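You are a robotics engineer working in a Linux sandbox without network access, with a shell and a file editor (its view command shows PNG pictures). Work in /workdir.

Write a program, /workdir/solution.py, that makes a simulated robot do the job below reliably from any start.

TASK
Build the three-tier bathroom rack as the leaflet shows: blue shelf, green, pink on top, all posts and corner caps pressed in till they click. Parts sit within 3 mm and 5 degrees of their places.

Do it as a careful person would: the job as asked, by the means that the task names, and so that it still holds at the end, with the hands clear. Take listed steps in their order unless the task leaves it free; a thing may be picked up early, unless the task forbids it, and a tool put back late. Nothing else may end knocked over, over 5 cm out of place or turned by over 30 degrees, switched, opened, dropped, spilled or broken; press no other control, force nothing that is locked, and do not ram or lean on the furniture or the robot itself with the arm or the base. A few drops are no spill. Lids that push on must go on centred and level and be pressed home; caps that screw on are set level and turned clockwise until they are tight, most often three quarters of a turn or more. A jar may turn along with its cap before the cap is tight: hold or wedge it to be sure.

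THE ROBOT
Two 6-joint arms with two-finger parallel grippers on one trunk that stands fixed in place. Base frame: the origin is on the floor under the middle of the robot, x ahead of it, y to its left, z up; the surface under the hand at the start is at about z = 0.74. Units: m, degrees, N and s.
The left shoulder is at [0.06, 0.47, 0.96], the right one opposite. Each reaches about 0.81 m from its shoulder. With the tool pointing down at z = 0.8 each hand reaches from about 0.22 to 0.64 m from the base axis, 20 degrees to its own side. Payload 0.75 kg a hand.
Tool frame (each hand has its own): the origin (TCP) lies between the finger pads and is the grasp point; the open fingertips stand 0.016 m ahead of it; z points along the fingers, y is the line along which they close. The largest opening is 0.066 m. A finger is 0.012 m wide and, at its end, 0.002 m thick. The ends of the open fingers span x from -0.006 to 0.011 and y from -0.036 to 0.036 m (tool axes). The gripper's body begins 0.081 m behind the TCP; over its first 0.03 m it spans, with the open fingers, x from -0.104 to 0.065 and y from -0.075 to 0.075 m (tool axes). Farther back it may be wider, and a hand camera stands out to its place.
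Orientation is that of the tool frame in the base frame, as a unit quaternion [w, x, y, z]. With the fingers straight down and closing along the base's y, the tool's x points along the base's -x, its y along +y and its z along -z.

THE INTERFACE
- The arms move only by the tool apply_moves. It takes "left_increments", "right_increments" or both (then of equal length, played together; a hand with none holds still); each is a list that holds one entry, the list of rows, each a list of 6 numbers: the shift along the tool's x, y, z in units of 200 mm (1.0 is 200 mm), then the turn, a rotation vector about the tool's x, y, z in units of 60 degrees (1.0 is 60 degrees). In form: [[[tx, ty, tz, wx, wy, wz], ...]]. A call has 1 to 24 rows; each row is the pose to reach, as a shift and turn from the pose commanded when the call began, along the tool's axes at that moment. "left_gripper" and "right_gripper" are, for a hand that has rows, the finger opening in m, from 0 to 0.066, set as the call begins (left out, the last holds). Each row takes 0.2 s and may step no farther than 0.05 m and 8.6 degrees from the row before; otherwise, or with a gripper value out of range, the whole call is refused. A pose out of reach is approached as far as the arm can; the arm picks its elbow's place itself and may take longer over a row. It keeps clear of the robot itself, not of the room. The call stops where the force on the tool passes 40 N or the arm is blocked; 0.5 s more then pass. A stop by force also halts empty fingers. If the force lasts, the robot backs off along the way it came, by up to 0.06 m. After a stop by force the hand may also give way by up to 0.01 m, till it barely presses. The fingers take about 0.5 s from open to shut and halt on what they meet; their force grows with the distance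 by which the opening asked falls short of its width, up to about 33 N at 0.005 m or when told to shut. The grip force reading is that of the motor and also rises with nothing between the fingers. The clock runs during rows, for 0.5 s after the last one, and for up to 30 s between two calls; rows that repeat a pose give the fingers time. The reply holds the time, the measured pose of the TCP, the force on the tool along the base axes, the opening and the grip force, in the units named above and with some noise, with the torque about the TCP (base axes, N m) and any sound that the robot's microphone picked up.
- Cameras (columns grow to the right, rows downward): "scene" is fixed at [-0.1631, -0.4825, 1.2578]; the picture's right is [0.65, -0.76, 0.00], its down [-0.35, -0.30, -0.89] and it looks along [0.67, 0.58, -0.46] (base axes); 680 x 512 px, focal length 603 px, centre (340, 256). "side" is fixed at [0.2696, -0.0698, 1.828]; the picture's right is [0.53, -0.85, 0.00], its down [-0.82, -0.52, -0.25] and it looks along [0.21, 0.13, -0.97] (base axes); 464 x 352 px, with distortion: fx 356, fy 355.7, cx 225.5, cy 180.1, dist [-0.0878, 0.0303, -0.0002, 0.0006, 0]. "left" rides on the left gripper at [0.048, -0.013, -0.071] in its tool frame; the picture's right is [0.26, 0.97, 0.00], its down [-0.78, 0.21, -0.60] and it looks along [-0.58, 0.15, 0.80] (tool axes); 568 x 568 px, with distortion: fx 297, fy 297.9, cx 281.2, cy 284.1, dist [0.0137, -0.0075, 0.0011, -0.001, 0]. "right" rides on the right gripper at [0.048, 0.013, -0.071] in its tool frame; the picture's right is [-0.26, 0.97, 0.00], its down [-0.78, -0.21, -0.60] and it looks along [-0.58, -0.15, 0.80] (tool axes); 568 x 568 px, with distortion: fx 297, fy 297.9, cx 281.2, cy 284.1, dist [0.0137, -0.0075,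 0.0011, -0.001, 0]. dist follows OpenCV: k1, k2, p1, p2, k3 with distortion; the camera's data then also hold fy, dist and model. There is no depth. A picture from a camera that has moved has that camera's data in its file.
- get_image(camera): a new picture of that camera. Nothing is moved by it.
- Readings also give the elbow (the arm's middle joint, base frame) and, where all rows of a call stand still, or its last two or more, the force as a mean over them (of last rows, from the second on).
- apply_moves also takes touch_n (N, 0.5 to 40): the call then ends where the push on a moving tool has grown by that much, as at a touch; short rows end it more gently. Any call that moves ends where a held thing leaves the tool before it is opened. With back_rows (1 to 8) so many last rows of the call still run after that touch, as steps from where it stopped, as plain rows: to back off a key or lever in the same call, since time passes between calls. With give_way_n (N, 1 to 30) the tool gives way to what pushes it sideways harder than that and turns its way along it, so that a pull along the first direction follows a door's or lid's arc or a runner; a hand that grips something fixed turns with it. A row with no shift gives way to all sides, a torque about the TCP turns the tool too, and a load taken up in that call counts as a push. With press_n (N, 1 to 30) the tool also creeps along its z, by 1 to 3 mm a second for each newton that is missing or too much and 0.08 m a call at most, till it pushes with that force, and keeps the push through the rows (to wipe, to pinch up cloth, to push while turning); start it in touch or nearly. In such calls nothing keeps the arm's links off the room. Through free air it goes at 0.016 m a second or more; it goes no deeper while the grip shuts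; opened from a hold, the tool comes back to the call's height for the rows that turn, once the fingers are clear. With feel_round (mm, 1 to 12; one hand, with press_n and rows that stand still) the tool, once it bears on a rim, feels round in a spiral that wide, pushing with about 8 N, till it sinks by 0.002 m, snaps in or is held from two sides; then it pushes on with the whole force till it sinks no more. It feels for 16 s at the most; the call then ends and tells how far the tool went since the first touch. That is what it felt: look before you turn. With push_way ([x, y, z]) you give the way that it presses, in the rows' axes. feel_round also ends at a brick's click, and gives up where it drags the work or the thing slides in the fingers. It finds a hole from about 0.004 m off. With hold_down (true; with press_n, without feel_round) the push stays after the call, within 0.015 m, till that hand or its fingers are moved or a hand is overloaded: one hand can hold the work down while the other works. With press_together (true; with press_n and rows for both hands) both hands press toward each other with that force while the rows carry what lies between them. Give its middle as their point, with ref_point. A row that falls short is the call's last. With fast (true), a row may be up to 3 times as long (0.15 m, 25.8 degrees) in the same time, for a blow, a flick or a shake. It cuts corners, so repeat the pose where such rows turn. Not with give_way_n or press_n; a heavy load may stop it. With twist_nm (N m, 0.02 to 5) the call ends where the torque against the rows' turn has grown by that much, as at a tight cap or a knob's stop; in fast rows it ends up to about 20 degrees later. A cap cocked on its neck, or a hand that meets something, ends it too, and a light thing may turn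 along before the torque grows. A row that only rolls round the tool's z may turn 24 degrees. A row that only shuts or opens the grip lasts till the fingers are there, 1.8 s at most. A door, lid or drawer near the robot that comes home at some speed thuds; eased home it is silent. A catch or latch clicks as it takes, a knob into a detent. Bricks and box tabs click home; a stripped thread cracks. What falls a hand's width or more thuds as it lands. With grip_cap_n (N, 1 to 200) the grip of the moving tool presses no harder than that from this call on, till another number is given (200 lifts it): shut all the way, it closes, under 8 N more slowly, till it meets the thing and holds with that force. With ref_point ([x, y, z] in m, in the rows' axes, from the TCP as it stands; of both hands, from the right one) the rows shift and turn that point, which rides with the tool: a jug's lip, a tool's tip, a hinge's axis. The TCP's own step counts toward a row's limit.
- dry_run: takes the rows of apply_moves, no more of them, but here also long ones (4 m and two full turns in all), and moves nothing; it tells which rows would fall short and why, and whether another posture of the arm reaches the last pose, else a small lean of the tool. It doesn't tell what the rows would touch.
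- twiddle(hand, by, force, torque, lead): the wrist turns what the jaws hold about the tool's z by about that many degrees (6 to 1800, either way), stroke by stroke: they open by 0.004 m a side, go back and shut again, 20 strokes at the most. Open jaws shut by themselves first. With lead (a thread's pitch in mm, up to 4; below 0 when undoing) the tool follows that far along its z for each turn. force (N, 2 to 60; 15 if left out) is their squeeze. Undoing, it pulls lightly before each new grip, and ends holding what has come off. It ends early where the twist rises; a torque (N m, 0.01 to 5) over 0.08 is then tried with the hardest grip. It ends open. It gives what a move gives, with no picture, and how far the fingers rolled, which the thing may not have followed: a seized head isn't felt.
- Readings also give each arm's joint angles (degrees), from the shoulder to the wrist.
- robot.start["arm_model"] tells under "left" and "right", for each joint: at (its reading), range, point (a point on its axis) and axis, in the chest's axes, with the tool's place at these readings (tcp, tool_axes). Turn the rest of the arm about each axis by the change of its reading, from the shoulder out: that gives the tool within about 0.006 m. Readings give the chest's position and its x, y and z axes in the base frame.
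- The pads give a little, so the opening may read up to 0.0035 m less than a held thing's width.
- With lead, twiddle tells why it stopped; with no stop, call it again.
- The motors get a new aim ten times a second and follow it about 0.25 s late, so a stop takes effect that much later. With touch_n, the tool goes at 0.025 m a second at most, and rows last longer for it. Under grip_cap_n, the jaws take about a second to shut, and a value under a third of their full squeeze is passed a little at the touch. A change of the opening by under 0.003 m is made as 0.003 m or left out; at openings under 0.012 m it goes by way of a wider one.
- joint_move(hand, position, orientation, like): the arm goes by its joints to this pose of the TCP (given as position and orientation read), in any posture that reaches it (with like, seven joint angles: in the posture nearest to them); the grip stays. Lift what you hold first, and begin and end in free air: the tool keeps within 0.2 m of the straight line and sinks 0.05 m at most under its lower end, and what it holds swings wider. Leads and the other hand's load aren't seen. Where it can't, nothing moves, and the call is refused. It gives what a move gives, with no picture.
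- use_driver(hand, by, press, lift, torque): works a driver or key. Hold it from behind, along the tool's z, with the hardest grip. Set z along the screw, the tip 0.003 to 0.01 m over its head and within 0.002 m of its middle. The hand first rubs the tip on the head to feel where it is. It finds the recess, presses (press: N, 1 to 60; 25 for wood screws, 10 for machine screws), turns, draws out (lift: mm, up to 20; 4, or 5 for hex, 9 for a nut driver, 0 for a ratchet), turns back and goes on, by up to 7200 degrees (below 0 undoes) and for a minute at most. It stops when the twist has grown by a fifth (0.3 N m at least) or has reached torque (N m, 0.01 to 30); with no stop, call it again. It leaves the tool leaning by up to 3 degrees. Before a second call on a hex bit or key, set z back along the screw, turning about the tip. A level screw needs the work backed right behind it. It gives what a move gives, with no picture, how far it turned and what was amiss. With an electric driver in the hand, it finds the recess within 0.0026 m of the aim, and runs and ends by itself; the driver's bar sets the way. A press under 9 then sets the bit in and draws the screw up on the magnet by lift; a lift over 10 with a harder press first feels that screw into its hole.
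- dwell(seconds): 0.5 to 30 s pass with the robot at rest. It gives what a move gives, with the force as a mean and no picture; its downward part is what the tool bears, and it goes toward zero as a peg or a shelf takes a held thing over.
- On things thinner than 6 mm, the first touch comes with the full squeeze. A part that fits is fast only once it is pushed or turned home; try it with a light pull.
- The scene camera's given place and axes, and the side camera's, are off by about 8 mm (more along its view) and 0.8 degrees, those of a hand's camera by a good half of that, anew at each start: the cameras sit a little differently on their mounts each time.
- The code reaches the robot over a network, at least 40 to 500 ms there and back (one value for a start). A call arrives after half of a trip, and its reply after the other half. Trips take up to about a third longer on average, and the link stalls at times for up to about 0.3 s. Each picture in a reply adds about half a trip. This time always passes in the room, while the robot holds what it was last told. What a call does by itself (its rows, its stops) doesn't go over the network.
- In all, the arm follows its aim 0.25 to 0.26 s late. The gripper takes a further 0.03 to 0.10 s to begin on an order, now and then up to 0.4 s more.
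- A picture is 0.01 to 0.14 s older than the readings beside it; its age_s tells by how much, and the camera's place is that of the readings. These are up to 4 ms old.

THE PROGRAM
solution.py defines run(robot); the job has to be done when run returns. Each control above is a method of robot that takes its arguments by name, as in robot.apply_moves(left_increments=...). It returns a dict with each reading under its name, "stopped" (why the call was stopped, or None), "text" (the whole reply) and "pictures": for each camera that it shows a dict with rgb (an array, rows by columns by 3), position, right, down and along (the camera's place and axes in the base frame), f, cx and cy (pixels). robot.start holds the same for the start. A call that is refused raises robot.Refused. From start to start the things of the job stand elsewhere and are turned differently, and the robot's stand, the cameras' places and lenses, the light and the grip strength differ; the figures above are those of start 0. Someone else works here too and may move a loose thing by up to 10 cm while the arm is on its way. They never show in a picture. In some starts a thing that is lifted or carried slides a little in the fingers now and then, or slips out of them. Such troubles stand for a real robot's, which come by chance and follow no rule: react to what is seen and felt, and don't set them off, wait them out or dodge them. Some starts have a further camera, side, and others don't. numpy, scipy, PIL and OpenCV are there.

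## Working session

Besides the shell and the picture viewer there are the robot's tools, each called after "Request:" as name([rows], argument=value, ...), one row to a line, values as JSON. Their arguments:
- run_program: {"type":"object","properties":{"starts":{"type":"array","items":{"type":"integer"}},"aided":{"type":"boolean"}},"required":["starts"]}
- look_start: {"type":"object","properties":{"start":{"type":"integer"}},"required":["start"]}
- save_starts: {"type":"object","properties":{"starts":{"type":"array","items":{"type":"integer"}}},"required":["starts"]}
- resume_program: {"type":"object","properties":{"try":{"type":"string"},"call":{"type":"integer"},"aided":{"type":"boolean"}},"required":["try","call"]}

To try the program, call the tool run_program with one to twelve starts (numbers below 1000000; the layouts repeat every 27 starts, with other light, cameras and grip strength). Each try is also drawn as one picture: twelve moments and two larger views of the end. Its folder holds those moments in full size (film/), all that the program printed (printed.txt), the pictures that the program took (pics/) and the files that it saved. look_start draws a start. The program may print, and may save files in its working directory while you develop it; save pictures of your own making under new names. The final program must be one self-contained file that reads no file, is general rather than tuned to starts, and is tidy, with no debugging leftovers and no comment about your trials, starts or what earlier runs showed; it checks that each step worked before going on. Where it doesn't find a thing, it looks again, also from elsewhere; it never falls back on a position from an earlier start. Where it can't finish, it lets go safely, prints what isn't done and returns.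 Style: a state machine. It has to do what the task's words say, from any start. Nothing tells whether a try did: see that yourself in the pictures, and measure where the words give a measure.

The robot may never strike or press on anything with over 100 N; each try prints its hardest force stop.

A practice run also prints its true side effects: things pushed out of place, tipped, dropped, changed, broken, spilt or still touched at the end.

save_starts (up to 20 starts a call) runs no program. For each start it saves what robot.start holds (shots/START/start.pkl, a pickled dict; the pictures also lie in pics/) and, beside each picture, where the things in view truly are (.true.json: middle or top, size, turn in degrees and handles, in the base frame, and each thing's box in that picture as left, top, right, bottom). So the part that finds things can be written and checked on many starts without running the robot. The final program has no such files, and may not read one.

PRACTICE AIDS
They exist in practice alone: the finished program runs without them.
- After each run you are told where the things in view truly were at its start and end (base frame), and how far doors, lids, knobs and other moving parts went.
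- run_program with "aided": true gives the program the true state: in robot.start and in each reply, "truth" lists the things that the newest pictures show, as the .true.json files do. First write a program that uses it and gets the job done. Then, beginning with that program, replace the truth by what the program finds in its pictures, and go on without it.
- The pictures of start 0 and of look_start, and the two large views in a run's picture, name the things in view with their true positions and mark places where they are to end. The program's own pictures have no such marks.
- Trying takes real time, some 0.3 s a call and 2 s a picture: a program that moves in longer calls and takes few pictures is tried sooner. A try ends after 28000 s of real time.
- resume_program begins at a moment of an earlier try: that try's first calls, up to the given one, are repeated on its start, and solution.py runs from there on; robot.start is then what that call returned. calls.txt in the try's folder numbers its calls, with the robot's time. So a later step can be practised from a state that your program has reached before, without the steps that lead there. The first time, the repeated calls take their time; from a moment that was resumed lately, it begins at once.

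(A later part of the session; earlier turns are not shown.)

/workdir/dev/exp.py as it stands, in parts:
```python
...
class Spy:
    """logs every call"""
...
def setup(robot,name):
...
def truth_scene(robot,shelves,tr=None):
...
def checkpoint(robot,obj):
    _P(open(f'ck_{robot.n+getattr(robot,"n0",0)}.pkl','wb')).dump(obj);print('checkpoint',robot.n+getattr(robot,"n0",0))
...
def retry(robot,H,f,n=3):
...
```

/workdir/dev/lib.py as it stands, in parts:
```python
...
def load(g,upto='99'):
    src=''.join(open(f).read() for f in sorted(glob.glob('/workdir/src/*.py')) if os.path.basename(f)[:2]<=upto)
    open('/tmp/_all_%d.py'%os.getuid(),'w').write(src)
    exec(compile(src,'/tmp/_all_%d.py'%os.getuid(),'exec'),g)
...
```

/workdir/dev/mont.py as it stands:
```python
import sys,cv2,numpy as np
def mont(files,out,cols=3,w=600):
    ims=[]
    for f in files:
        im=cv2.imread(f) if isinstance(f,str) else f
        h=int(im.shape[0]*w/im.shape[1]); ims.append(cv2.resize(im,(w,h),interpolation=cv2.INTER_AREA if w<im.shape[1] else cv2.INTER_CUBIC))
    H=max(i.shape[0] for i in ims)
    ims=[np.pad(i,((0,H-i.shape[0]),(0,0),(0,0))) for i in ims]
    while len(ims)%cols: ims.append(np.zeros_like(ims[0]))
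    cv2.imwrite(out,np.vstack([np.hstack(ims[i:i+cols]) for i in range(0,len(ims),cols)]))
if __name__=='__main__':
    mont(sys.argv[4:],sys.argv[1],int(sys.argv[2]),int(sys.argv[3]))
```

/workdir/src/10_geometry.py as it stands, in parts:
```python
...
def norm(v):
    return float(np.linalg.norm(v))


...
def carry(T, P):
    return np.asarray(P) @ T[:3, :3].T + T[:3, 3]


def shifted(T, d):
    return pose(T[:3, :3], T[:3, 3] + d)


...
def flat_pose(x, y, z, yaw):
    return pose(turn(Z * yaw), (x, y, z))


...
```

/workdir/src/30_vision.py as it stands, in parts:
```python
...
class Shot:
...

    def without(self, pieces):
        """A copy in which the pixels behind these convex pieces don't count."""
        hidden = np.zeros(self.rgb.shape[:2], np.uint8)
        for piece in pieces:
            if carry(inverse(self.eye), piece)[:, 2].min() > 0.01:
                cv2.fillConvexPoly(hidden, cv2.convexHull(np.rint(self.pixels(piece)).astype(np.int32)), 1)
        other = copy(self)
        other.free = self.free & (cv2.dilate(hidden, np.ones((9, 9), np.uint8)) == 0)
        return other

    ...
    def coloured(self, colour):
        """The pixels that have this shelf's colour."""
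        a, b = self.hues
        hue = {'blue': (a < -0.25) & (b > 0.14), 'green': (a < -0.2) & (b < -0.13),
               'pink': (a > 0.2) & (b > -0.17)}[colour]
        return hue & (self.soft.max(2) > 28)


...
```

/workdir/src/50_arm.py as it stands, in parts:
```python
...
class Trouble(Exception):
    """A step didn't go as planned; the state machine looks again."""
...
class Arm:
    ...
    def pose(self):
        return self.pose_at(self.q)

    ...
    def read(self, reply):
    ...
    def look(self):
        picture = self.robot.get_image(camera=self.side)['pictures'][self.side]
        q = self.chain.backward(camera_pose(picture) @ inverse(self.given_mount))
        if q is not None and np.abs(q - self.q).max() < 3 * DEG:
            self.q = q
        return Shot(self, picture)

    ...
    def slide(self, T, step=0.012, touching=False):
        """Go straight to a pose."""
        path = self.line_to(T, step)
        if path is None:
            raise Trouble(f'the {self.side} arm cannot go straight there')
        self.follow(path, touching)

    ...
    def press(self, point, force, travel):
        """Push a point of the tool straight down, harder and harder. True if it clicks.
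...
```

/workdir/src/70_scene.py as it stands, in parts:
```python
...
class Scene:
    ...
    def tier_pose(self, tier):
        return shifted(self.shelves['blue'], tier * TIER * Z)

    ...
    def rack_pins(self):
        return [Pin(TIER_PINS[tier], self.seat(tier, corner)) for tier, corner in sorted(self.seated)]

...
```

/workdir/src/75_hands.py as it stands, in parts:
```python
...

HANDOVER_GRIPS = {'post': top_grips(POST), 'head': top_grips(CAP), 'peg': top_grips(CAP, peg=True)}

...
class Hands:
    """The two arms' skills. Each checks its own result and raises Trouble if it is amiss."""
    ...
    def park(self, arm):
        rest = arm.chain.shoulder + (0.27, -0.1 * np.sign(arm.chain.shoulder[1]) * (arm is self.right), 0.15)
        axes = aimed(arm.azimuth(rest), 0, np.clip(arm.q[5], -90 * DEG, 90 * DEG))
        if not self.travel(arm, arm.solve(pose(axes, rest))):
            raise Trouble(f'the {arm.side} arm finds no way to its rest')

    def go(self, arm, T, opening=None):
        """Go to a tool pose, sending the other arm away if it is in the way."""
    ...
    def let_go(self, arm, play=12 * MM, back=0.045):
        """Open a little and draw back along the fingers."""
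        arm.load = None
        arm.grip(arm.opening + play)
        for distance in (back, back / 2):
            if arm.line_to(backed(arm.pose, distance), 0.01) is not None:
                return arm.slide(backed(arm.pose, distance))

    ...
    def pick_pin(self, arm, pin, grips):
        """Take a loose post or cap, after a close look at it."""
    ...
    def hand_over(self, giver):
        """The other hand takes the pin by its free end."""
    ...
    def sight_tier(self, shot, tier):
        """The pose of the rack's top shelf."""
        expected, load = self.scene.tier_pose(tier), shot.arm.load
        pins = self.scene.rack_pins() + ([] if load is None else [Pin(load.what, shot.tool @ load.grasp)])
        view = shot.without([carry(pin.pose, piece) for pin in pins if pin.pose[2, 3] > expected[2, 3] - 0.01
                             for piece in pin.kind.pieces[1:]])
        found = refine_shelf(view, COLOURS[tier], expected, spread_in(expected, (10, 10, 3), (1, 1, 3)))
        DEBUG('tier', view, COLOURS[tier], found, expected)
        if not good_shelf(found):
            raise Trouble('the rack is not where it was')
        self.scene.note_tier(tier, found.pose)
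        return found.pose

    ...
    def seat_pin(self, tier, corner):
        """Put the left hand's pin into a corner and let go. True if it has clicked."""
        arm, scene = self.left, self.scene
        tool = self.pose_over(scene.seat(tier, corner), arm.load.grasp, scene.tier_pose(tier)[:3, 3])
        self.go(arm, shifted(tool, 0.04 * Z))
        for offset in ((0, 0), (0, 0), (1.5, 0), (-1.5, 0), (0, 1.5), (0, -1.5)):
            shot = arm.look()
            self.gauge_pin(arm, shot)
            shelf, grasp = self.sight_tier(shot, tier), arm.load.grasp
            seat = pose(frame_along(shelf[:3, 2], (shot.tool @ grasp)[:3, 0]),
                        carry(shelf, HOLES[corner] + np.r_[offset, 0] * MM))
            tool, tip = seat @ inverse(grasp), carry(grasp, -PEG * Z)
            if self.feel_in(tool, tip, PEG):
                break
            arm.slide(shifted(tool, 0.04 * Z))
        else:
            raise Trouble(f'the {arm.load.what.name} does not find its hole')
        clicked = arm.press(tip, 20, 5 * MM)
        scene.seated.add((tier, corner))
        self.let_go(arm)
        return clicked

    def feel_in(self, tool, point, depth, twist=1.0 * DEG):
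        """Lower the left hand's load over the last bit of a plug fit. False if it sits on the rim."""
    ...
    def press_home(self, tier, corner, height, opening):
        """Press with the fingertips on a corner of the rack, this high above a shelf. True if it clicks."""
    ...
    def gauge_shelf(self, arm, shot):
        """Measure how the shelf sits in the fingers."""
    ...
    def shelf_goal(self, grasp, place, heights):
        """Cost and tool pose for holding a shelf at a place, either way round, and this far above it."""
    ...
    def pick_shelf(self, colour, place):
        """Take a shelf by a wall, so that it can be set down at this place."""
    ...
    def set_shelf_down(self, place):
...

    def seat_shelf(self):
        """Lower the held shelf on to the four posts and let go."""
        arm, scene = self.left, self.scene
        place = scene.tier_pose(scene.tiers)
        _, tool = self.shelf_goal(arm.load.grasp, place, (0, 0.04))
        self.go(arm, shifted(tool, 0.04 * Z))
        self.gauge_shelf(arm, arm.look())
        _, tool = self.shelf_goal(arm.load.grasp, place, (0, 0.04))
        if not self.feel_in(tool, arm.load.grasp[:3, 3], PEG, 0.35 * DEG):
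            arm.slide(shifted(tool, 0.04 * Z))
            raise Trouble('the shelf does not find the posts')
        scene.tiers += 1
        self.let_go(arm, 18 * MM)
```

Request:
resume_program(try="018_start4", call=138, aided=true)

```text
start 4: the program crashed; ended at 246 s after 23 calls; force stops 0; side effects: none; picture: runs/020_start4/film.png
truly, at the start (base frame, m): blue shelf middle [0.563, 0.258, 0.761], turned 27.0 degrees; green shelf middle [0.364, 0.536, 0.757], turned 100.0 degrees; pink shelf middle [0.576, 0.52, 0.757], turned 84.0 degrees; rack post middle [0.514, 0.103, 0.795], turned 87.0 degrees; rack post middle [0.511, 0.051, 0.795], turned 87.0 degrees; rack post middle [0.508, -0.001, 0.795], turned 87.0 degrees; rack post middle [0.506, -0.053, 0.795], turned 87.0 degrees; rack post middle [0.456, 0.106, 0.795], turned 87.0 degrees; rack post middle [0.453, 0.054, 0.795], turned 87.0 degrees; rack post middle [0.451, 0.002, 0.795], turned 87.0 degrees; rack post middle [0.448, -0.05, 0.795], turned 87.0 degrees; corner cap middle [0.525, -0.123, 0.751], turned -154.0 degrees; corner cap middle [0.345, -0.007, 0.751], turned -92.0 degrees; corner cap middle [0.62, 0.092, 0.751], turned -26.0 degrees; corner cap middle [0.341, 0.182, 0.751], turned -161.0 degrees; post stand middle [0.452, 0.028, 0.751], turned -93.0 degrees
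truly, at the end (base frame, m): blue shelf middle [0.427, 0.311, 0.761], turned 10.0 degrees; green shelf middle [0.439, 0.298, 0.867], turned 22.0 degrees; pink shelf middle [0.576, 0.52, 0.757], turned 84.0 degrees; rack post middle [0.344, 0.238, 0.816], turned 168.0 degrees; rack post middle [0.509, 0.051, 0.795], turned 87.0 degrees; rack post middle [0.507, -0.001, 0.795], turned 87.0 degrees; rack post middle [0.325, 0.353, 0.816], turned 17.0 degrees; rack post middle [0.51, 0.385, 0.815], turned -108.0 degrees; rack post middle [0.471, 0.31, 0.761], turned -128.0 degrees; rack post middle [0.449, 0.002, 0.795], turned 87.0 degrees; rack post middle [0.446, -0.05, 0.795], turned 87.0 degrees; corner cap middle [0.525, -0.123, 0.751], turned -154.0 degrees; corner cap middle [0.345, -0.007, 0.751], turned -92.0 degrees; corner cap middle [0.62, 0.092, 0.751], turned -26.0 degrees; corner cap middle [0.341, 0.182, 0.751], turned -161.0 degrees; leaflet middle [0.812, 0.249, 0.873], turned -92.0 degrees
0.7, 1.8] w 0.0244 0.0  
   # 6 l t 222.2 rows 2 p [430.7 549.2 766. ] F [-7.0, -2.0, 2.6] w 0.0244 0.0  
   # 7 l t 223.6 rows 3 p [431.2 548.8 766. ] F [-5.1, -1.1, 2.5] w 0.0022 30.1 {'left_gripper': 0.0} 
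   # 8 l t 225.2 rows 5 p [430.2 548.2 796.2] F [-1.2, -1.1, -7.5] w 0.0022 30.3  
  [2] held green share 0.68 hits 82 moved(tool) [ 0.7  -0.23  0.09] [ 0.16 -0.1   0.08] in tool [ 1.94 69.08 -7.78]
checkpoint 147
   # 10 l t 229.1 rows 15 p [474.9 387.  913.4] F [-9.3, 2.9, -2.4] w 0.0022 30.0  
   # 11 l t 232.5 rows 14 p [445.  243.5 907.9] F [1.8, -1.5, 1.3] w 0.0022 30.5  
  [3] held green share 0.57 hits 69 moved(tool) [ 0.02 -0.5  -0.34] [ 0.36  0.33 -0.04] in tool [ 1.96 68.59 -8.12]
   # 13 l t 233.9 rows 3 p [445.1 243.  890.8] F [1.7, -1.0, 2.8] w 0.0022 29.5  
   # 14 l t 234.8 rows 2 p [445.2 243.2 889.6] F [7.3, -3.2, -3.6] w 0.0022 29.6  
   # 15 l t 235.8 rows 2 p [444.2 242.9 890.6] F [7.6, -3.4, -3.2] w 0.0022 30.0  
   # 16 l t 236.8 rows 2 p [445.6 241.9 892.2] F [0.3, 0.1, -6.2] w 0.0022 29.6  
   # 17 l t 237.8 rows 2 p [445.1 243.  890.1] F [2.2, -1.5, 2.5] w 0.0022 29.7  
   # 18 l t 239.2 rows 4 p [446.5 241.9 883.9] F [1.7, -1.6, 8.7] w 0.0024 30.0  
  feel_in 1.21 0.006 [ 1.49 -0.71 10.71] [ 1.7 -1.6  8.7]
   # 19 l t 240.6 rows 4 p [446.5 242.  878.5] F [2.3, -2.5, 10.2] w 0.0032 29.8  
  feel_in 1.21 0 [ 1.7  -0.59  5.09] [ 2.3 -2.5 10.2]
   # 20 l t 242.0 rows 3 p [445.8 242.3 873.4] F [1.7, -2.4, 3.7] w 0.0212 0.0 {'left_gripper': 0.021200000000000004} 
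   # 21 l t 243.6 rows 5 p [445.4 241.8 919.1] F [-0.5, 0.6, -6.0] w 0.0212 0.0  
checkpoint 159
   # 22 l t 245.8 rows 8 p [514.2 383.  936.1] F [-11.6, 2.0, -2.8] w 0.0152 0.0 {'left_gripper': 0.015} 
  [4] tier green share 0.14 hits 25 moved(tool) [ 0.11 -0.15 -0.11] [-0.28  0.04 -0.24] in tool [108.01 -31.9   55.65]
Traceback (most recent call last):
  File "solution.py", line 8, in run
    for k in (0,2,1,3):print('corner',k,H.press_home(1,k,0,.015))
                                        ~~~~~~~~~~~~^^^^^^^^^^^^
  File "/tmp/_all_1000.py", line 1506, in press_home
    shelf = self.sight_tier(arm.look(), tier)
  File "/tmp/_all_1000.py", line 1447, in sight_tier
    raise Trouble('the rack is not where it was')
lib.Trouble: the rack is not where it was
```

```bash
cd /workdir && cut -c1-230 runs/020_start4/printed.txt | head -120
```

```text
   # 1 l t 217.2 rows 21 p [427.  549.2 820.3] F [2.6, 0.1, 4.7] w 0.0244 0.0 {'left_gripper': 0.024} 
  [1] shelf green share 0.78 hits 283 moved(tool) [ 1.41 -4.04  0.08] [-0.01 -0.02 -0.15] in tool [ 2.35 65.49 46.24]
   # 3 l t 219.3 rows 6 p [430.9 548.  769.9] F [-7.0, -0.5, 2.5] w 0.0244 0.1  
   # 4 l t 220.3 rows 2 p [431.3 549.6 768.3] F [-6.3, -1.2, 3.0] w 0.0244 0.1  
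   # 5 l t 221.2 rows 2 p [430.  551.  767.6] F [2.3, 0.7, 1.8] w 0.0244 0.0  
   # 6 l t 222.2 rows 2 p [430.7 549.2 766. ] F [-7.0, -2.0, 2.6] w 0.0244 0.0  
   # 7 l t 223.6 rows 3 p [431.2 548.8 766. ] F [-5.1, -1.1, 2.5] w 0.0022 30.1 {'left_gripper': 0.0} 
   # 8 l t 225.2 rows 5 p [430.2 548.2 796.2] F [-1.2, -1.1, -7.5] w 0.0022 30.3  
  [2] held green share 0.68 hits 82 moved(tool) [ 0.7  -0.23  0.09] [ 0.16 -0.1   0.08] in tool [ 1.94 69.08 -7.78]
checkpoint 147
   # 10 l t 229.1 rows 15 p [474.9 387.  913.4] F [-9.3, 2.9, -2.4] w 0.0022 30.0  
   # 11 l t 232.5 rows 14 p [445.  243.5 907.9] F [1.8, -1.5, 1.3] w 0.0022 30.5  
  [3] held green share 0.57 hits 69 moved(tool) [ 0.02 -0.5  -0.34] [ 0.36  0.33 -0.04] in tool [ 1.96 68.59 -8.12]
   # 13 l t 233.9 rows 3 p [445.1 243.  890.8] F [1.7, -1.0, 2.8] w 0.0022 29.5  
   # 14 l t 234.8 rows 2 p [445.2 243.2 889.6] F [7.3, -3.2, -3.6] w 0.0022 29.6  
   # 15 l t 235.8 rows 2 p [444.2 242.9 890.6] F [7.6, -3.4, -3.2] w 0.0022 30.0  
   # 16 l t 236.8 rows 2 p [445.6 241.9 892.2] F [0.3, 0.1, -6.2] w 0.0022 29.6  
   # 17 l t 237.8 rows 2 p [445.1 243.  890.1] F [2.2, -1.5, 2.5] w 0.0022 29.7  
   # 18 l t 239.2 rows 4 p [446.5 241.9 883.9] F [1.7, -1.6, 8.7] w 0.0024 30.0  
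  feel_in 1.21 0.006 [ 1.49 -0.71 10.71] [ 1.7 -1.6  8.7]
   # 19 l t 240.6 rows 4 p [446.5 242.  878.5] F [2.3, -2.5, 10.2] w 0.0032 29.8  
  feel_in 1.21 0 [ 1.7  -0.59  5.09] [ 2.3 -2.5 10.2]
   # 20 l t 242.0 rows 3 p [445.8 242.3 873.4] F [1.7, -2.4, 3.7] w 0.0212 0.0 {'left_gripper': 0.021200000000000004} 
   # 21 l t 243.6 rows 5 p [445.4 241.8 919.1] F [-0.5, 0.6, -6.0] w 0.0212 0.0  
checkpoint 159
   # 22 l t 245.8 rows 8 p [514.2 383.  936.1] F [-11.6, 2.0, -2.8] w 0.0152 0.0 {'left_gripper': 0.015} 
  [4] tier green share 0.14 hits 25 moved(tool) [ 0.11 -0.15 -0.11] [-0.28  0.04 -0.24] in tool [108.01 -31.9   55.65]
Traceback (most recent call last):
  File "solution.py", line 8, in run
    for k in (0,2,1,3):print('corner',k,H.press_home(1,k,0,.015))
                                        ~~~~~~~~~~~~^^^^^^^^^^^^
  File "/tmp/_all_1000.py", line 1506, in press_home
    shelf = self.sight_tier(arm.look(), tier)
  File "/tmp/_all_1000.py", line 1447, in sight_tier
    raise Trouble('the rack is not where it was')
lib.Trouble: the rack is not where it was
```

View /workdir/runs/020_start4/film.png

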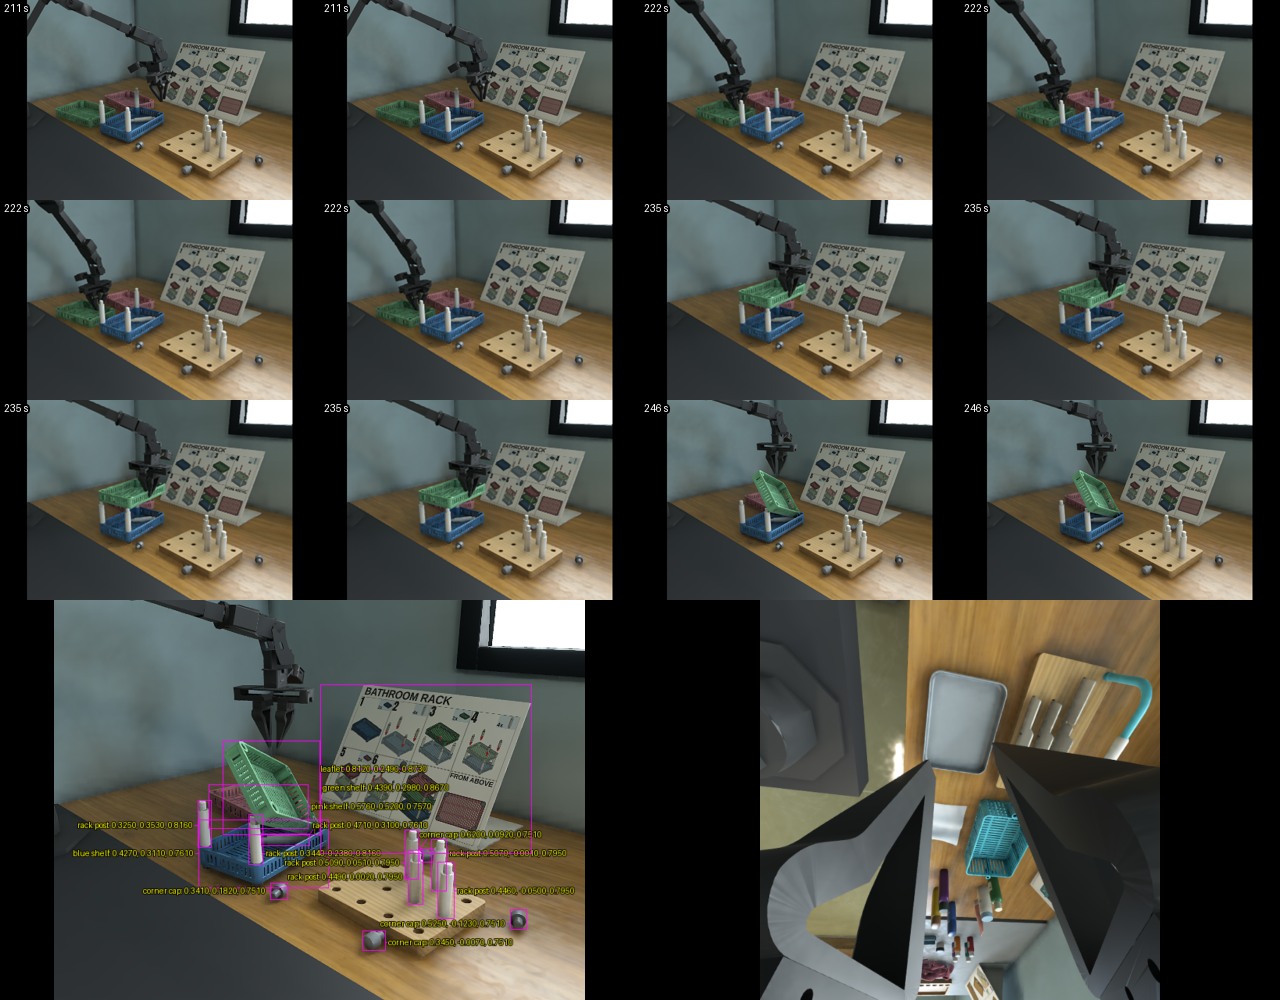

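```bash
cd /workdir/runs/020_start4 && ls film pics | head -40; python3 ../../dev/mont.py /workdir/v/m.png 2 800 d003_held.jpg d004_tier.jpg
```

```text
film:
00_211s.png
01_211s.png
02_222s.png
03_222s.png
04_222s.png
05_222s.png
06_235s.png
07_235s.png
08_235s.png
09_235s.png
10_246s.png
11_246s.png

pics:
172_left.json
172_left.png
180_left.json
180_left.png
183_left.json
183_left.png
195_left.json
195_left.png
```

View /workdir/v/m.png

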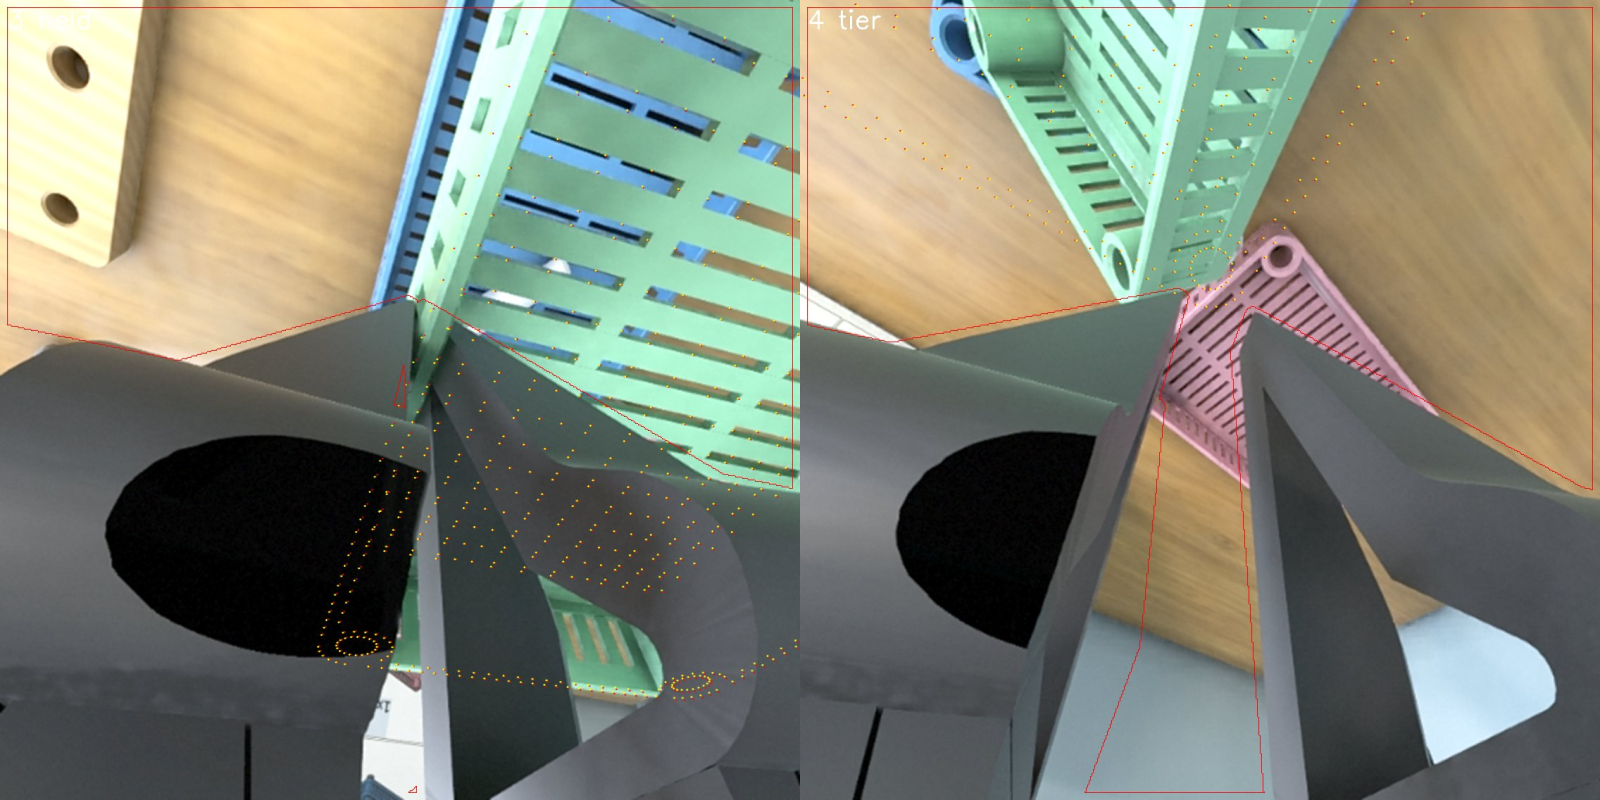

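```bash
cd /workdir && python3 - <<'E'
p='src/75_hands.py';s=open(p).read()
a=s.index("    def seat_shelf(self):")
s=s[:a]+'''    def seat_shelf(self):
        """Lower the held shelf on to the four posts and let go."""
        arm, scene = self.left, self.scene
        tier = scene.tiers
        for offset in SEARCH_PATTERN:
            _, tool = self.shelf_goal(arm.load.grasp, scene.tier_pose(tier), (0, 0.04))
            aside = (carry(tool, arm.load.grasp[:3, 3]) - tool[:3, 3]) * [1, 1, 0]
            self.go(arm, shifted(tool, aside + 0.045 * Z))
            self.sight_tier(arm.look(), tier - 1)
            place = shifted(scene.tier_pose(tier), offset)
            self.go(arm, shifted(self.shelf_goal(arm.load.grasp, place, (0, 0.04))[1], 0.03 * Z))
            self.gauge_shelf(arm, arm.look())
            _, tool = self.shelf_goal(arm.load.grasp, place, (0, 0.04))
            if self.feel_in(tool, arm.load.grasp[:3, 3], PEG, 0.35 * DEG):
                self.gauge_shelf(arm, arm.look())
                heights = carry(arm.pose @ arm.load.grasp, HOLES)[:, 2] - place[2, 3]
                print('  corner heights', heights / MM)
                if heights.max() < 7 * MM:
                    scene.tiers += 1
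                    return self.let_go(arm, 18 * MM)
            arm.slide(shifted(arm.pose, 0.03 * Z))
            self.gauge_shelf(arm, arm.look())
        raise Trouble('the shelf does not find the posts')


'''
s=s.replace("""        pins = self.scene.rack_pins() + ([] if load is None else [Pin(load.what, shot.tool @ load.grasp)])
        view = shot.without([carry(pin.pose, piece) for pin in pins if pin.pose[2, 3] > expected[2, 3] - 0.01
                             for piece in pin.kind.pieces[1:]])
""","""        pins, hidden = self.scene.rack_pins(), None
        if load is not None and load.what in COLOURS:
            hidden = cv2.dilate(shot.coloured(load.what).astype(np.uint8), np.ones((25, 25), np.uint8))
        elif load is not None:
            pins.append(Pin(load.what, shot.tool @ load.grasp))
        view = shot.without([carry(pin.pose, piece) for pin in pins if pin.pose[2, 3] > expected[2, 3] - 0.01
                             for piece in pin.kind.pieces], hidden)
""")
s=s.replace("for offset in ((0, 0), (0, 0), (1.5, 0), (-1.5, 0), (0, 1.5), (0, -1.5)):","for offset in SEARCH_PATTERN:")
s=s.replace("carry(shelf, HOLES[corner] + np.r_[offset, 0] * MM))","carry(shelf, HOLES[corner]) + offset)")
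s=s.replace("""HANDOVER_GRIPS =""","""SEARCH_PATTERN = np.array([0 * X, 0 * X, X, -X, Y, -Y]) * 1.5 * MM
HANDOVER_GRIPS =""")
s=s.replace("""        self.go(arm, shifted(tool, 0.04 * Z))
        for offset in SEARCH""","""        self.go(arm, shifted(tool, 0.04 * Z))
        clicks = arm.clicks
        for offset in SEARCH""")
s=s.replace("clicked = arm.press(tip, 20, 5 * MM)","clicked = arm.clicks > clicks or arm.press(tip, 20, 5 * MM)")
open(p,'w').write(s)
p='src/30_vision.py';s=open(p).read()
s=s.replace('''    def without(self, pieces):
        """A copy in which the pixels behind these convex pieces don't count."""
        hidden = np.zeros(self.rgb.shape[:2], np.uint8)
''','''    def without(self, pieces, hidden=None):
        """A copy in which the pixels behind these convex pieces, or this mask, don't count."""
        hidden = np.zeros(self.rgb.shape[:2], np.uint8) if hidden is None else hidden
''')
open(p,'w').write(s)
E
cat > solution.py <<'E'
import sys;sys.path.insert(0,'/workdir/dev')
from exp import *
def seat(robot,H,tier,corner,top):
    c=H.seat_pin(tier,corner);print('clicked',c)
    if not c:print('home',H.press_home(tier,corner,top,0.))
    checkpoint(robot,H)
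def run(robot):
    robot=Spy(robot);robot.quiet=True
    L,R,sh=setup(robot,'4');robot.quiet=True
    sc=truth_scene(robot,sh);H=Hands(robot,sc);H.left,H.right=L,R
    site=flat_pose(.43,.31,.782,10*DEG)
    retry(robot,H,lambda:(H.pick_shelf('blue',site),H.set_shelf_down(site)));checkpoint(robot,H)
    for k in range(4):
        posts=sorted([p for p in sc.pins if p.kind is POST],key=lambda p:norm(p.pose[:3,3]-L.chain.shoulder))
        H.pick_pin(L,posts[0],STAND_GRIPS);seat(robot,H,0,k,POST.top)
    retry(robot,H,lambda:H.pick_shelf('green',H.scene.tier_pose(1)));checkpoint(robot,H)
    robot.quiet=False
    H.seat_shelf();checkpoint(robot,H)
    robot.quiet=True
    for k in (0,2,1,3):print('corner',k,H.press_home(1,k,0,.015))
    checkpoint(robot,H);robot.get_image(camera='scene')
    print([(t['name'],t['centre']) for t in robot.truth if 'green' in t['name']])
    H.park(L)
    import lib
    lib.TIER_PINS=(POST,CAP,CAP)
    cap=min([p for p in sc.pins if p.kind is CAP],key=lambda p:p.pose[1,3])
    H.pick_pin(R,cap,PEG_GRIPS);H.hand_over(R);H.park(R);seat(robot,H,1,0,CAP.top)
    cap=max([p for p in sc.pins if p.kind is CAP],key=lambda p:p.pose[1,3])
    cap=max([p for p in sc.pins if p.kind is CAP],key=lambda p:p.pose[0,3])
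    H.pick_pin(L,cap,HEAD_GRIPS);H.hand_over(L);H.hand_over(R);H.park(R);seat(robot,H,1,1,CAP.top)
    robot.get_image(camera='scene')
E
```

```text
(no output)
```

Request:
run_program(starts=[4], aided=true)

```text
start 4: the program crashed; ended at 250 s after 177 calls; force stops 1, the hardest at 41 N; side effects: none; picture: runs/021_start4/film.png
truly, at the start (base frame, m): blue shelf middle [0.563, 0.258, 0.761], turned 27.0 degrees; green shelf middle [0.364, 0.536, 0.757], turned 100.0 degrees; pink shelf middle [0.576, 0.52, 0.757], turned 84.0 degrees; rack post middle [0.514, 0.103, 0.795], turned 87.0 degrees; rack post middle [0.511, 0.051, 0.795], turned 87.0 degrees; rack post middle [0.508, -0.001, 0.795], turned 87.0 degrees; rack post middle [0.506, -0.053, 0.795], turned 87.0 degrees; rack post middle [0.456, 0.106, 0.795], turned 87.0 degrees; rack post middle [0.453, 0.054, 0.795], turned 87.0 degrees; rack post middle [0.451, 0.002, 0.795], turned 87.0 degrees; rack post middle [0.448, -0.05, 0.795], turned 87.0 degrees; corner cap middle [0.525, -0.123, 0.751], turned -154.0 degrees; corner cap middle [0.345, -0.007, 0.751], turned -92.0 degrees; corner cap middle [0.62, 0.092, 0.751], turned -26.0 degrees; corner cap middle [0.341, 0.182, 0.751], turned -161.0 degrees; post stand middle [0.452, 0.028, 0.751], turned -93.0 degrees
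truly, at the end (base frame, m): blue shelf middle [0.427, 0.311, 0.761], turned 9.0 degrees; green shelf middle [0.428, 0.31, 0.865], turned 9.0 degrees; pink shelf middle [0.576, 0.52, 0.757], turned 84.0 degrees; rack post middle [0.344, 0.237, 0.815], turned 83.0 degrees; rack post middle [0.509, 0.054, 0.795], turned 88.0 degrees; rack post middle [0.507, 0.002, 0.795], turned 88.0 degrees; rack post middle [0.506, -0.05, 0.795], turned 88.0 degrees; rack post middle [0.51, 0.384, 0.815], turned -144.0 degrees; rack post middle [0.325, 0.353, 0.815], turned 67.0 degrees; rack post middle [0.53, 0.268, 0.815], turned 113.0 degrees; rack post middle [0.448, -0.048, 0.795], turned 88.0 degrees; corner cap middle [0.525, -0.123, 0.751], turned -154.0 degrees; corner cap middle [0.345, -0.007, 0.751], turned -92.0 degrees; corner cap middle [0.62, 0.092, 0.751], turned -26.0 degrees; corner cap middle [0.341, 0.182, 0.751], turned -161.0 degrees; post stand middle [0.45, 0.03, 0.751], turned -92.0 degrees
0.38] tau [-0.02 14.15 11.55 -0.11  0.69  0.02] 0
corner 2 False
  [30] tier green share 0.76 hits 220 moved(tool) [-0.1   0.01 -0.1 ] [ 0.07  0.04 -0.07] in tool [79.16 80.09 59.68]
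    press 6.0 side [0. 0. 0.] F [ 1.9  0.3 20.1] sunk -0.0 tip [0.12 0.01 0.04] rot [-0.01 -0.02 -0.18] lag [-0.1   1.3   0.79  0.11 -0.38  0.22] tau [-0.38  5.78  5.46 -0.21  0.17  0.08] 0
    press 12.0 side [0. 0. 0.] F [ 0.2  2.3 22.2] sunk -0.0 tip [0.2  0.24 0.05] rot [ 0.14 -0.09 -0.19] lag [-0.03  1.72  1.09 -0.09 -0.38  0.39] tau [-0.63  6.5   5.38 -0.34 -0.05 -0.  ] 0
    press 18.0 side [0. 0. 0.] F [ 2.3  0.8 30. ] sunk 0.1 tip [ 0.22  0.3  -0.11] rot [ 0.12 -0.11 -0.14] lag [-0.05  2.14  1.36 -0.09 -0.3   0.41] tau [-0.51  8.78  8.11 -0.26  0.32  0.03] 0
    press 21.0 side [0. 0. 0.] F [ 0.1  1.  31.3] sunk 0.1 tip [ 0.31  0.3  -0.08] rot [ 0.01 -0.09 -0.09] lag [-0.14  2.35  1.51  0.04 -0.29  0.3 ] tau [-0.26  9.44  8.09 -0.26  0.31 -0.01] 0
   # 177 l t 250.0 rows 3 p [321.8 353.9 897.9] F [-1.7, 0.6, 0.4] w 0.0152 0.0  ['stops so far: 1, the hardest at 41 N', 'stopped in row 3 (left hand): the force on the tool passed its limit at 41 N (the readings are from after the stop); the commanded pose is now the measured one']
Traceback (most recent call last):
  File "solution.py", line 20, in run
    for k in (0,2,1,3):print('corner',k,H.press_home(1,k,0,.015))
                                        ~~~~~~~~~~~~^^^^^^^^^^^^
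  File "/tmp/_all_1000.py", line 1518, in press_home
    clicked = arm.press(tip, 32, 8 * MM)
  File "/tmp/_all_1000.py", line 869, in press
    self.play([rest + spring(side - push * Z) * t + self.command * 0 for t in (1, 1, 1)])
    ~~~~~~~~~^^^^^^^^^^^^^^^^^^^^^^^^^^^^^^^^^^^^^^^^^^^^^^^^^^^^^^^^^^^^^^^^^^^^^^^^^^^^
  File "/tmp/_all_1000.py", line 785, in play
    self.send([back @ self.chain.forward(q) for q in chunk], opening)
    ~~~~~~~~~^^^^^^^^^^^^^^^^^^^^^^^^^^^^^^^^^^^^^^^^^^^^^^^^^^^^^^^^
  File "/tmp/_all_1000.py", line 773, in send
    raise Trouble(f"the {self.side} arm was stopped: {reply['stopped'] or 'out of reach'}")
lib.Trouble: the left arm was stopped: stopped in row 3 (left hand): the force on the tool passed its limit at 41 N (the readings are from after the stop); the commanded pose is now the measured one
```

```bash
cd /workdir && cut -c1-230 runs/021_start4/printed.txt | head -150
```

```text
  [1] shelf blue share 0.77 hits 201 moved(tool) [-0.21 -0.1  -0.01] [0.03 0.03 0.02] in tool [  2.42 -70.56  41.99]
  [2] held blue share 0.61 hits 60 moved(tool) [0.47 2.28 0.8 ] [-0.84 -0.49  0.11] in tool [  3.37 -68.17  -8.39]
  [3] held blue share 0.53 hits 52 moved(tool) [-0.07 -0.09  0.3 ] [-0.28  0.15 -0.01] in tool [  3.3  -68.25  -8.09]
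checkpoint 13
  [4] pick post share 0.93 hits 112 moved(tool) [-1.5   3.11 -1.22] [-0.11 -0.17 -0.  ] in tool [ -3.35   2.87 104.33]
  [5] pick post share 0.90 hits 98 moved(tool) [-0.08 -0.27  0.15] [ 0.2  -0.13  0.  ] in tool [  4.42   0.39 116.29]
  [6] gauge post share 0.94 hits 130 moved(tool) [0.87 0.28 0.44] [-0.2   0.2  -0.01] in tool [ 2.91  0.52 58.23]
  [7] gauge post share 0.98 hits 134 moved(tool) [ 0.08 -0.17 -0.55] [ 0.05 -0.32  0.  ] in tool [ 2.99  0.36 57.69]
  [8] tier blue share 0.78 hits 211 moved(tool) [ 0.56 -0.12 -0.08] [ 0.01  0.13 -0.1 ] in tool [ 79.03 -78.96  99.04]
  feel_in 1.08 0.006 [ 0.17 -0.85  5.18] [ 1.5 -0.1  3.3]
  feel_in 1.08 0 [ 1.3  -0.51  2.72] [ 5.7 -1.8 12.7]
   # 38 l t 55.4 rows 3 p [510.9 385.6 840.7] F [-3.9, 0.0, 11.2] w 0.0164 30.4  ['heard: snap']
    press 6.0 side [0. 0. 0.] F [-3.9  0.  11.2] sunk 1.3 tip [-0.2  -0.05 -1.29] rot [ 0.08 -0.14 -0.13] lag [ 0.15  2.01  0.62  0.19  0.03 -0.08] tau [ 0.38  5.03  1.9   0.03 -0.44 -0.05] 1
clicked True
checkpoint 41
  [9] pick post share 0.94 hits 108 moved(tool) [-0.69  2.8  -1.11] [-0.11 -0.22 -0.  ] in tool [ -0.56  -0.25 108.18]
  [10] pick post share 0.93 hits 102 moved(tool) [-0.22 -0.05  0.22] [ 0.17 -0.1   0.  ] in tool [  3.27   1.62 115.05]
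  [11] gauge post share 0.82 hits 110 moved(tool) [0.94 0.54 0.05] [-0.04  0.   -0.  ] in tool [ 2.14  0.27 58.85]
  [12] gauge post share 0.94 hits 126 moved(tool) [ 0.03  0.   -0.21] [-0.03 -0.09 -0.  ] in tool [ 2.17  0.28 58.64]
  [13] tier blue share 0.81 hits 311 moved(tool) [ 0.06  0.13 -0.03] [0.01 0.09 0.43] in tool [ 76.02  77.51 107.78]
  feel_in 1.23 0.006 [0.22 0.49 4.98] [ 1.4 -1.2  4.9]
  feel_in 1.23 0 [1.35 0.04 2.43] [ 0.7  0.2 13.8]
   # 64 l t 93.7 rows 3 p [320.9 355.1 841.2] F [1.7, -0.3, 20.4] w 0.0164 29.8  ['heard: snap']
    press 6.0 side [0. 0. 0.] F [ 1.7 -0.3 20.4] sunk 1.4 tip [-0.35  0.58 -1.39] rot [-0.1  -0.09  0.06] lag [-0.    1.54  0.62 -0.22 -0.12  0.28] tau [-0.17  5.73  4.65 -0.11  0.01  0.05] 1
clicked True
checkpoint 67
  [14] pick post share 0.93 hits 110 moved(tool) [ 0.84  1.02 -0.21] [ 0.02  0.02 -0.  ] in tool [  1.58   4.24 106.92]
  [15] pick post share 0.93 hits 104 moved(tool) [-0.08 -0.02 -0.29] [-0.01 -0.11  0.  ] in tool [  2.82   1.08 112.88]
  [16] gauge post share 0.87 hits 123 moved(tool) [ 0.64 -0.23 -0.32] [ 0.12 -0.01 -0.01] in tool [ 5.26  0.54 56.29]
  [17] gauge post share 0.94 hits 134 moved(tool) [-0.01  0.01 -0.02] [ 0.03  0.02 -0.01] in tool [ 5.25  0.55 56.26]
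  [18] tier blue share 0.70 hits 126 moved(tool) [ 0.12 -0.45 -0.32] [0.18 0.29 0.11] in tool [114.53  21.97  99.39]
  feel_in 0.55 0.006 [-0.47  0.59  5.54] [ 2.2 -1.4  3.3]
  feel_in 0.55 0 [ 0.38 -0.27  1.92] [ 1.4 -0.3 11.6]
   # 84 l t 121.9 rows 3 p [340.1 236.7 838.7] F [2.7, 0.7, 16.4] w 0.0164 29.4  ['heard: snap']
    press 6.0 side [0. 0. 0.] F [ 2.7  0.7 16.4] sunk 1.0 tip [-0.    0.7  -1.02] rot [ 0.18 -0.07  0.5 ] lag [-0.06  1.78  0.56 -0.19 -0.15  0.38] tau [-0.82  6.12  4.27 -0.34  0.2  -0.01] 1
clicked True
checkpoint 87
  [19] pick post share 0.92 hits 133 moved(tool) [-0.91  1.68 -1.11] [-0.13 -0.49  0.02] in tool [  7.35   0.14 107.2 ]
  [20] gauge post share 0.84 hits 133 moved(tool) [-0.6  -0.24  0.11] [-0.54 -0.89  0.11] in tool [12.07  0.82 59.99]
  [21] gauge post share 0.90 hits 141 moved(tool) [-0.06 -0.04  0.07] [ 0.06 -0.01  0.01] in tool [12.02  0.78 60.06]
  [22] tier blue share 0.73 hits 106 moved(tool) [ 0.26 -0.34 -0.89] [0.07 0.16 0.17] in tool [128.55   8.41  83.85]
  feel_in 1.13 0.006 [ 1.88 -0.45  7.47] [ 2.3 -1.4  3.6]
  feel_in 1.13 0 [ 1.87 -0.52  1.93] [ 1.5 -1.8  5.1]
    press 6.0 side [0. 0. 0.] F [ 1.6 -0.4 12.9] sunk 0.3 tip [ 0.34 -0.02 -0.32] rot [-0.2  -0.11  0.05] lag [ 0.1   1.87  0.94 -0.15 -0.06 -0.06] tau [-0.12  6.79  4.33 -0.14  0.65 -0.02] 0
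   # 114 l t 161.6 rows 3 p [531.4 268.8 843.5] F [5.8, -3.1, 19.7] w 0.0164 30.1  ['heard: snap']
    press 12.0 side [0. 0. 0.] F [ 5.8 -3.1 19.7] sunk 1.3 tip [-0.43  0.27 -1.29] rot [-0.34  0.    0.04] lag [ 0.01  2.63  1.06  0.07  0.24 -0.26] tau [ 0.33 10.61  7.73 -0.03  1.57 -0.06] 1
clicked True
checkpoint 117
  [23] shelf green share 0.78 hits 282 moved(tool) [-0.21 -0.18 -0.42] [-0.04  0.03 -0.03] in tool [ 0.33 69.92 44.97]
  [24] held green share 0.69 hits 85 moved(tool) [0.65 0.34 0.83] [ 0.43 -0.17 -0.03] in tool [ 4.02 69.1  -6.78]
checkpoint 127
   # 128 l t 185.8 rows 13 p [455.  400.3 908.1] F [-1.2, -0.1, -6.6] w 0.0022 29.6  
   # 129 l t 188.8 rows 12 p [424.2 314.  916.5] F [1.2, -1.2, 3.8] w 0.0022 30.2  
  [25] tier blue share 0.80 hits 213 moved(tool) [-1.88 -0.81 -0.11] [-0.59 -0.06 -0.1 ] in tool [ -3.2   -4.69 134.52]
   # 131 l t 191.6 rows 10 p [443.6 247.6 903.2] F [-8.7, 5.2, -1.3] w 0.0022 29.3  
  [26] held green share 0.62 hits 77 moved(tool) [-0.   -0.54 -0.41] [ 0.4   0.36 -0.03] in tool [ 4.02 68.57 -7.19]
   # 133 l t 192.8 rows 2 p [443.  245.4 892.3] F [0.8, -0.5, 1.6] w 0.0022 30.0  
   # 134 l t 193.8 rows 2 p [442.5 246.  891. ] F [2.4, -1.7, 2.1] w 0.0022 29.9  
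   # 135 l t 195.2 rows 4 p [443.  245.5 880.2] F [1.9, -0.8, 3.2] w 0.0022 29.7  
  feel_in 0.73 0.006 [ 0.36 -0.72  6.61] [ 1.9 -0.8  3.2]
   # 136 l t 196.4 rows 3 p [443.1 245.5 874.7] F [1.9, -0.8, 5.2] w 0.0022 30.0  
  feel_in 0.73 0 [ 0.35 -0.76  1.06] [ 1.9 -0.8  5.2]
  [27] held green share 0.56 hits 70 moved(tool) [ 0.07 -0.01 -0.06] [-0.09  0.06 -0.1 ] in tool [ 4.09 68.56 -7.25]
  corner heights [0.75 1.21 1.   0.54]
   # 138 l t 198.0 rows 3 p [443.  245.6 874.3] F [0.4, 0.1, 2.5] w 0.0204 0.1 {'left_gripper': 0.020200000000000003} 
   # 139 l t 199.6 rows 5 p [442.6 245.8 920.7] F [-0.4, 1.4, -6.4] w 0.0204 0.1  
checkpoint 139
  [28] tier green share 0.68 hits 119 moved(tool) [-0.43 -0.4  -0.5 ] [-0.03  0.06  0.01] in tool [107.77 -31.95  56.07]
    press 6.0 side [0. 0. 0.] F [ 6.5 -1.1 17. ] sunk 0.3 tip [ 0.04  0.1  -0.25] rot [ 0.26 -0.1  -0.01] lag [ 0.02  1.69  0.71 -0.18 -0.11  0.11] tau [-0.03  7.83  6.31 -0.03  0.84 -0.02] 0
    press 12.0 side [0. 0. 0.] F [ 4.7 -1.2 21.4] sunk 0.3 tip [ 0.24  0.15 -0.29] rot [ 0.23 -0.16  0.  ] lag [ 0.    2.36  1.03 -0.16 -0.04  0.11] tau [ 0.15  9.7   6.95 -0.1   0.44 -0.  ] 0
    press 18.0 side [0. 0. 0.] F [ 7.1  0.1 28.5] sunk 0.2 tip [ 0.18  0.24 -0.15] rot [ 0.23 -0.18  0.01] lag [-0.01  3.05  1.34 -0.15 -0.04  0.1 ] tau [-0.65 13.03  9.5  -0.28  0.77  0.  ] 0
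    press 22.5 side [0. 0. 0.] F [ 7.3 -1.9 32.3] sunk 0.3 tip [ 0.2   0.41 -0.3 ] rot [ 0.23 -0.3   0.02] lag [-0.02  3.62  1.43 -0.16  0.15  0.1 ] tau [ 0.25 14.8  10.72 -0.07  0.87 -0.  ] 0
corner 0 False
  [29] tier green share 0.73 hits 178 moved(tool) [ 0.17 -0.23 -0.41] [ 0.02 -0.16  0.08] in tool [83.77 75.62 58.29]
    press 6.0 side [0. 0. 0.] F [-0.9 -1.5 13.7] sunk 0.3 tip [ 0.45  0.22 -0.26] rot [-0.05 -0.13  0.03] lag [ 0.06  1.36  0.78  0.16 -0.11 -0.28] tau [0.57 5.11 3.66 0.22 0.05 0.07] 0
    press 12.0 side [0. 0. 0.] F [-0.4 -0.9 20.2] sunk 0.3 tip [ 0.5   0.25 -0.25] rot [-0.14 -0.24  0.04] lag [ 0.06  1.98  0.96  0.15  0.07 -0.28] tau [0.27 7.53 5.38 0.14 0.07 0.08] 0
    press 18.0 side [0. 0. 0.] F [ 5.7 -5.  26.6] sunk 0.3 tip [ 0.44  0.32 -0.26] rot [-0.12 -0.25  0.  ] lag [ 0.07  2.52  1.26  0.11  0.05 -0.29] tau [0.05 9.9  9.13 0.14 1.07 0.05] 0
    press 24.0 side [0. 0. 0.] F [ 3.1 -5.  31.9] sunk 0.2 tip [ 0.49  0.42 -0.19] rot [-0.19 -0.31 -0.05] lag [ 0.04  3.12  1.49  0.13  0.16 -0.38] tau [ 0.69 11.78  9.87  0.18  0.72  0.01] 0
    press 27.0 side [0. 0. 0.] F [ 4.4 -3.6 38.4] sunk 0.3 tip [ 0.48  0.43 -0.26] rot [-0.19 -0.31 -0.05] lag [ 0.04  3.38  1.64  0.12  0.16 -0.38] tau [-0.02 14.15 11.55 -0.11  0.69  0.02] 0
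corner 2 False
  [30] tier green share 0.76 hits 220 moved(tool) [-0.1   0.01 -0.1 ] [ 0.07  0.04 -0.07] in tool [79.16 80.09 59.68]
    press 6.0 side [0. 0. 0.] F [ 1.9  0.3 20.1] sunk -0.0 tip [0.12 0.01 0.04] rot [-0.01 -0.02 -0.18] lag [-0.1   1.3   0.79  0.11 -0.38  0.22] tau [-0.38  5.78  5.46 -0.21  0.17  0.08] 0
    press 12.0 side [0. 0. 0.] F [ 0.2  2.3 22.2] sunk -0.0 tip [0.2  0.24 0.05] rot [ 0.14 -0.09 -0.19] lag [-0.03  1.72  1.09 -0.09 -0.38  0.39] tau [-0.63  6.5   5.38 -0.34 -0.05 -0.  ] 0
    press 18.0 side [0. 0. 0.] F [ 2.3  0.8 30. ] sunk 0.1 tip [ 0.22  0.3  -0.11] rot [ 0.12 -0.11 -0.14] lag [-0.05  2.14  1.36 -0.09 -0.3   0.41] tau [-0.51  8.78  8.11 -0.26  0.32  0.03] 0
    press 21.0 side [0. 0. 0.] F [ 0.1  1.  31.3] sunk 0.1 tip [ 0.31  0.3  -0.08] rot [ 0.01 -0.09 -0.09] lag [-0.14  2.35  1.51  0.04 -0.29  0.3 ] tau [-0.26  9.44  8.09 -0.26  0.31 -0.01] 0
   # 177 l t 250.0 rows 3 p [321.8 353.9 897.9] F [-1.7, 0.6, 0.4] w 0.0152 0.0  ['stops so far: 1, the hardest at 41 N', 'stopped in row 3 (left hand): the force on the tool passed its limit at 41 N (the readings are from after t
Traceback (most recent call last):
  File "solution.py", line 20, in run
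    for k in (0,2,1,3):print('corner',k,H.press_home(1,k,0,.015))
                                        ~~~~~~~~~~~~^^^^^^^^^^^^
  File "/tmp/_all_1000.py", line 1518, in press_home
    clicked = arm.press(tip, 32, 8 * MM)
  File "/tmp/_all_1000.py", line 869, in press
    self.play([rest + spring(side - push * Z) * t + self.command * 0 for t in (1, 1, 1)])
    ~~~~~~~~~^^^^^^^^^^^^^^^^^^^^^^^^^^^^^^^^^^^^^^^^^^^^^^^^^^^^^^^^^^^^^^^^^^^^^^^^^^^^
  File "/tmp/_all_1000.py", line 785, in play
    self.send([back @ self.chain.forward(q) for q in chunk], opening)
    ~~~~~~~~~^^^^^^^^^^^^^^^^^^^^^^^^^^^^^^^^^^^^^^^^^^^^^^^^^^^^^^^^
  File "/tmp/_all_1000.py", line 773, in send
    raise Trouble(f"the {self.side} arm was stopped: {reply['stopped'] or 'out of reach'}")
lib.Trouble: the left arm was stopped: stopped in row 3 (left hand): the force on the tool passed its limit at 41 N (the readings are from after the stop); the commanded pose is now the measured one
```

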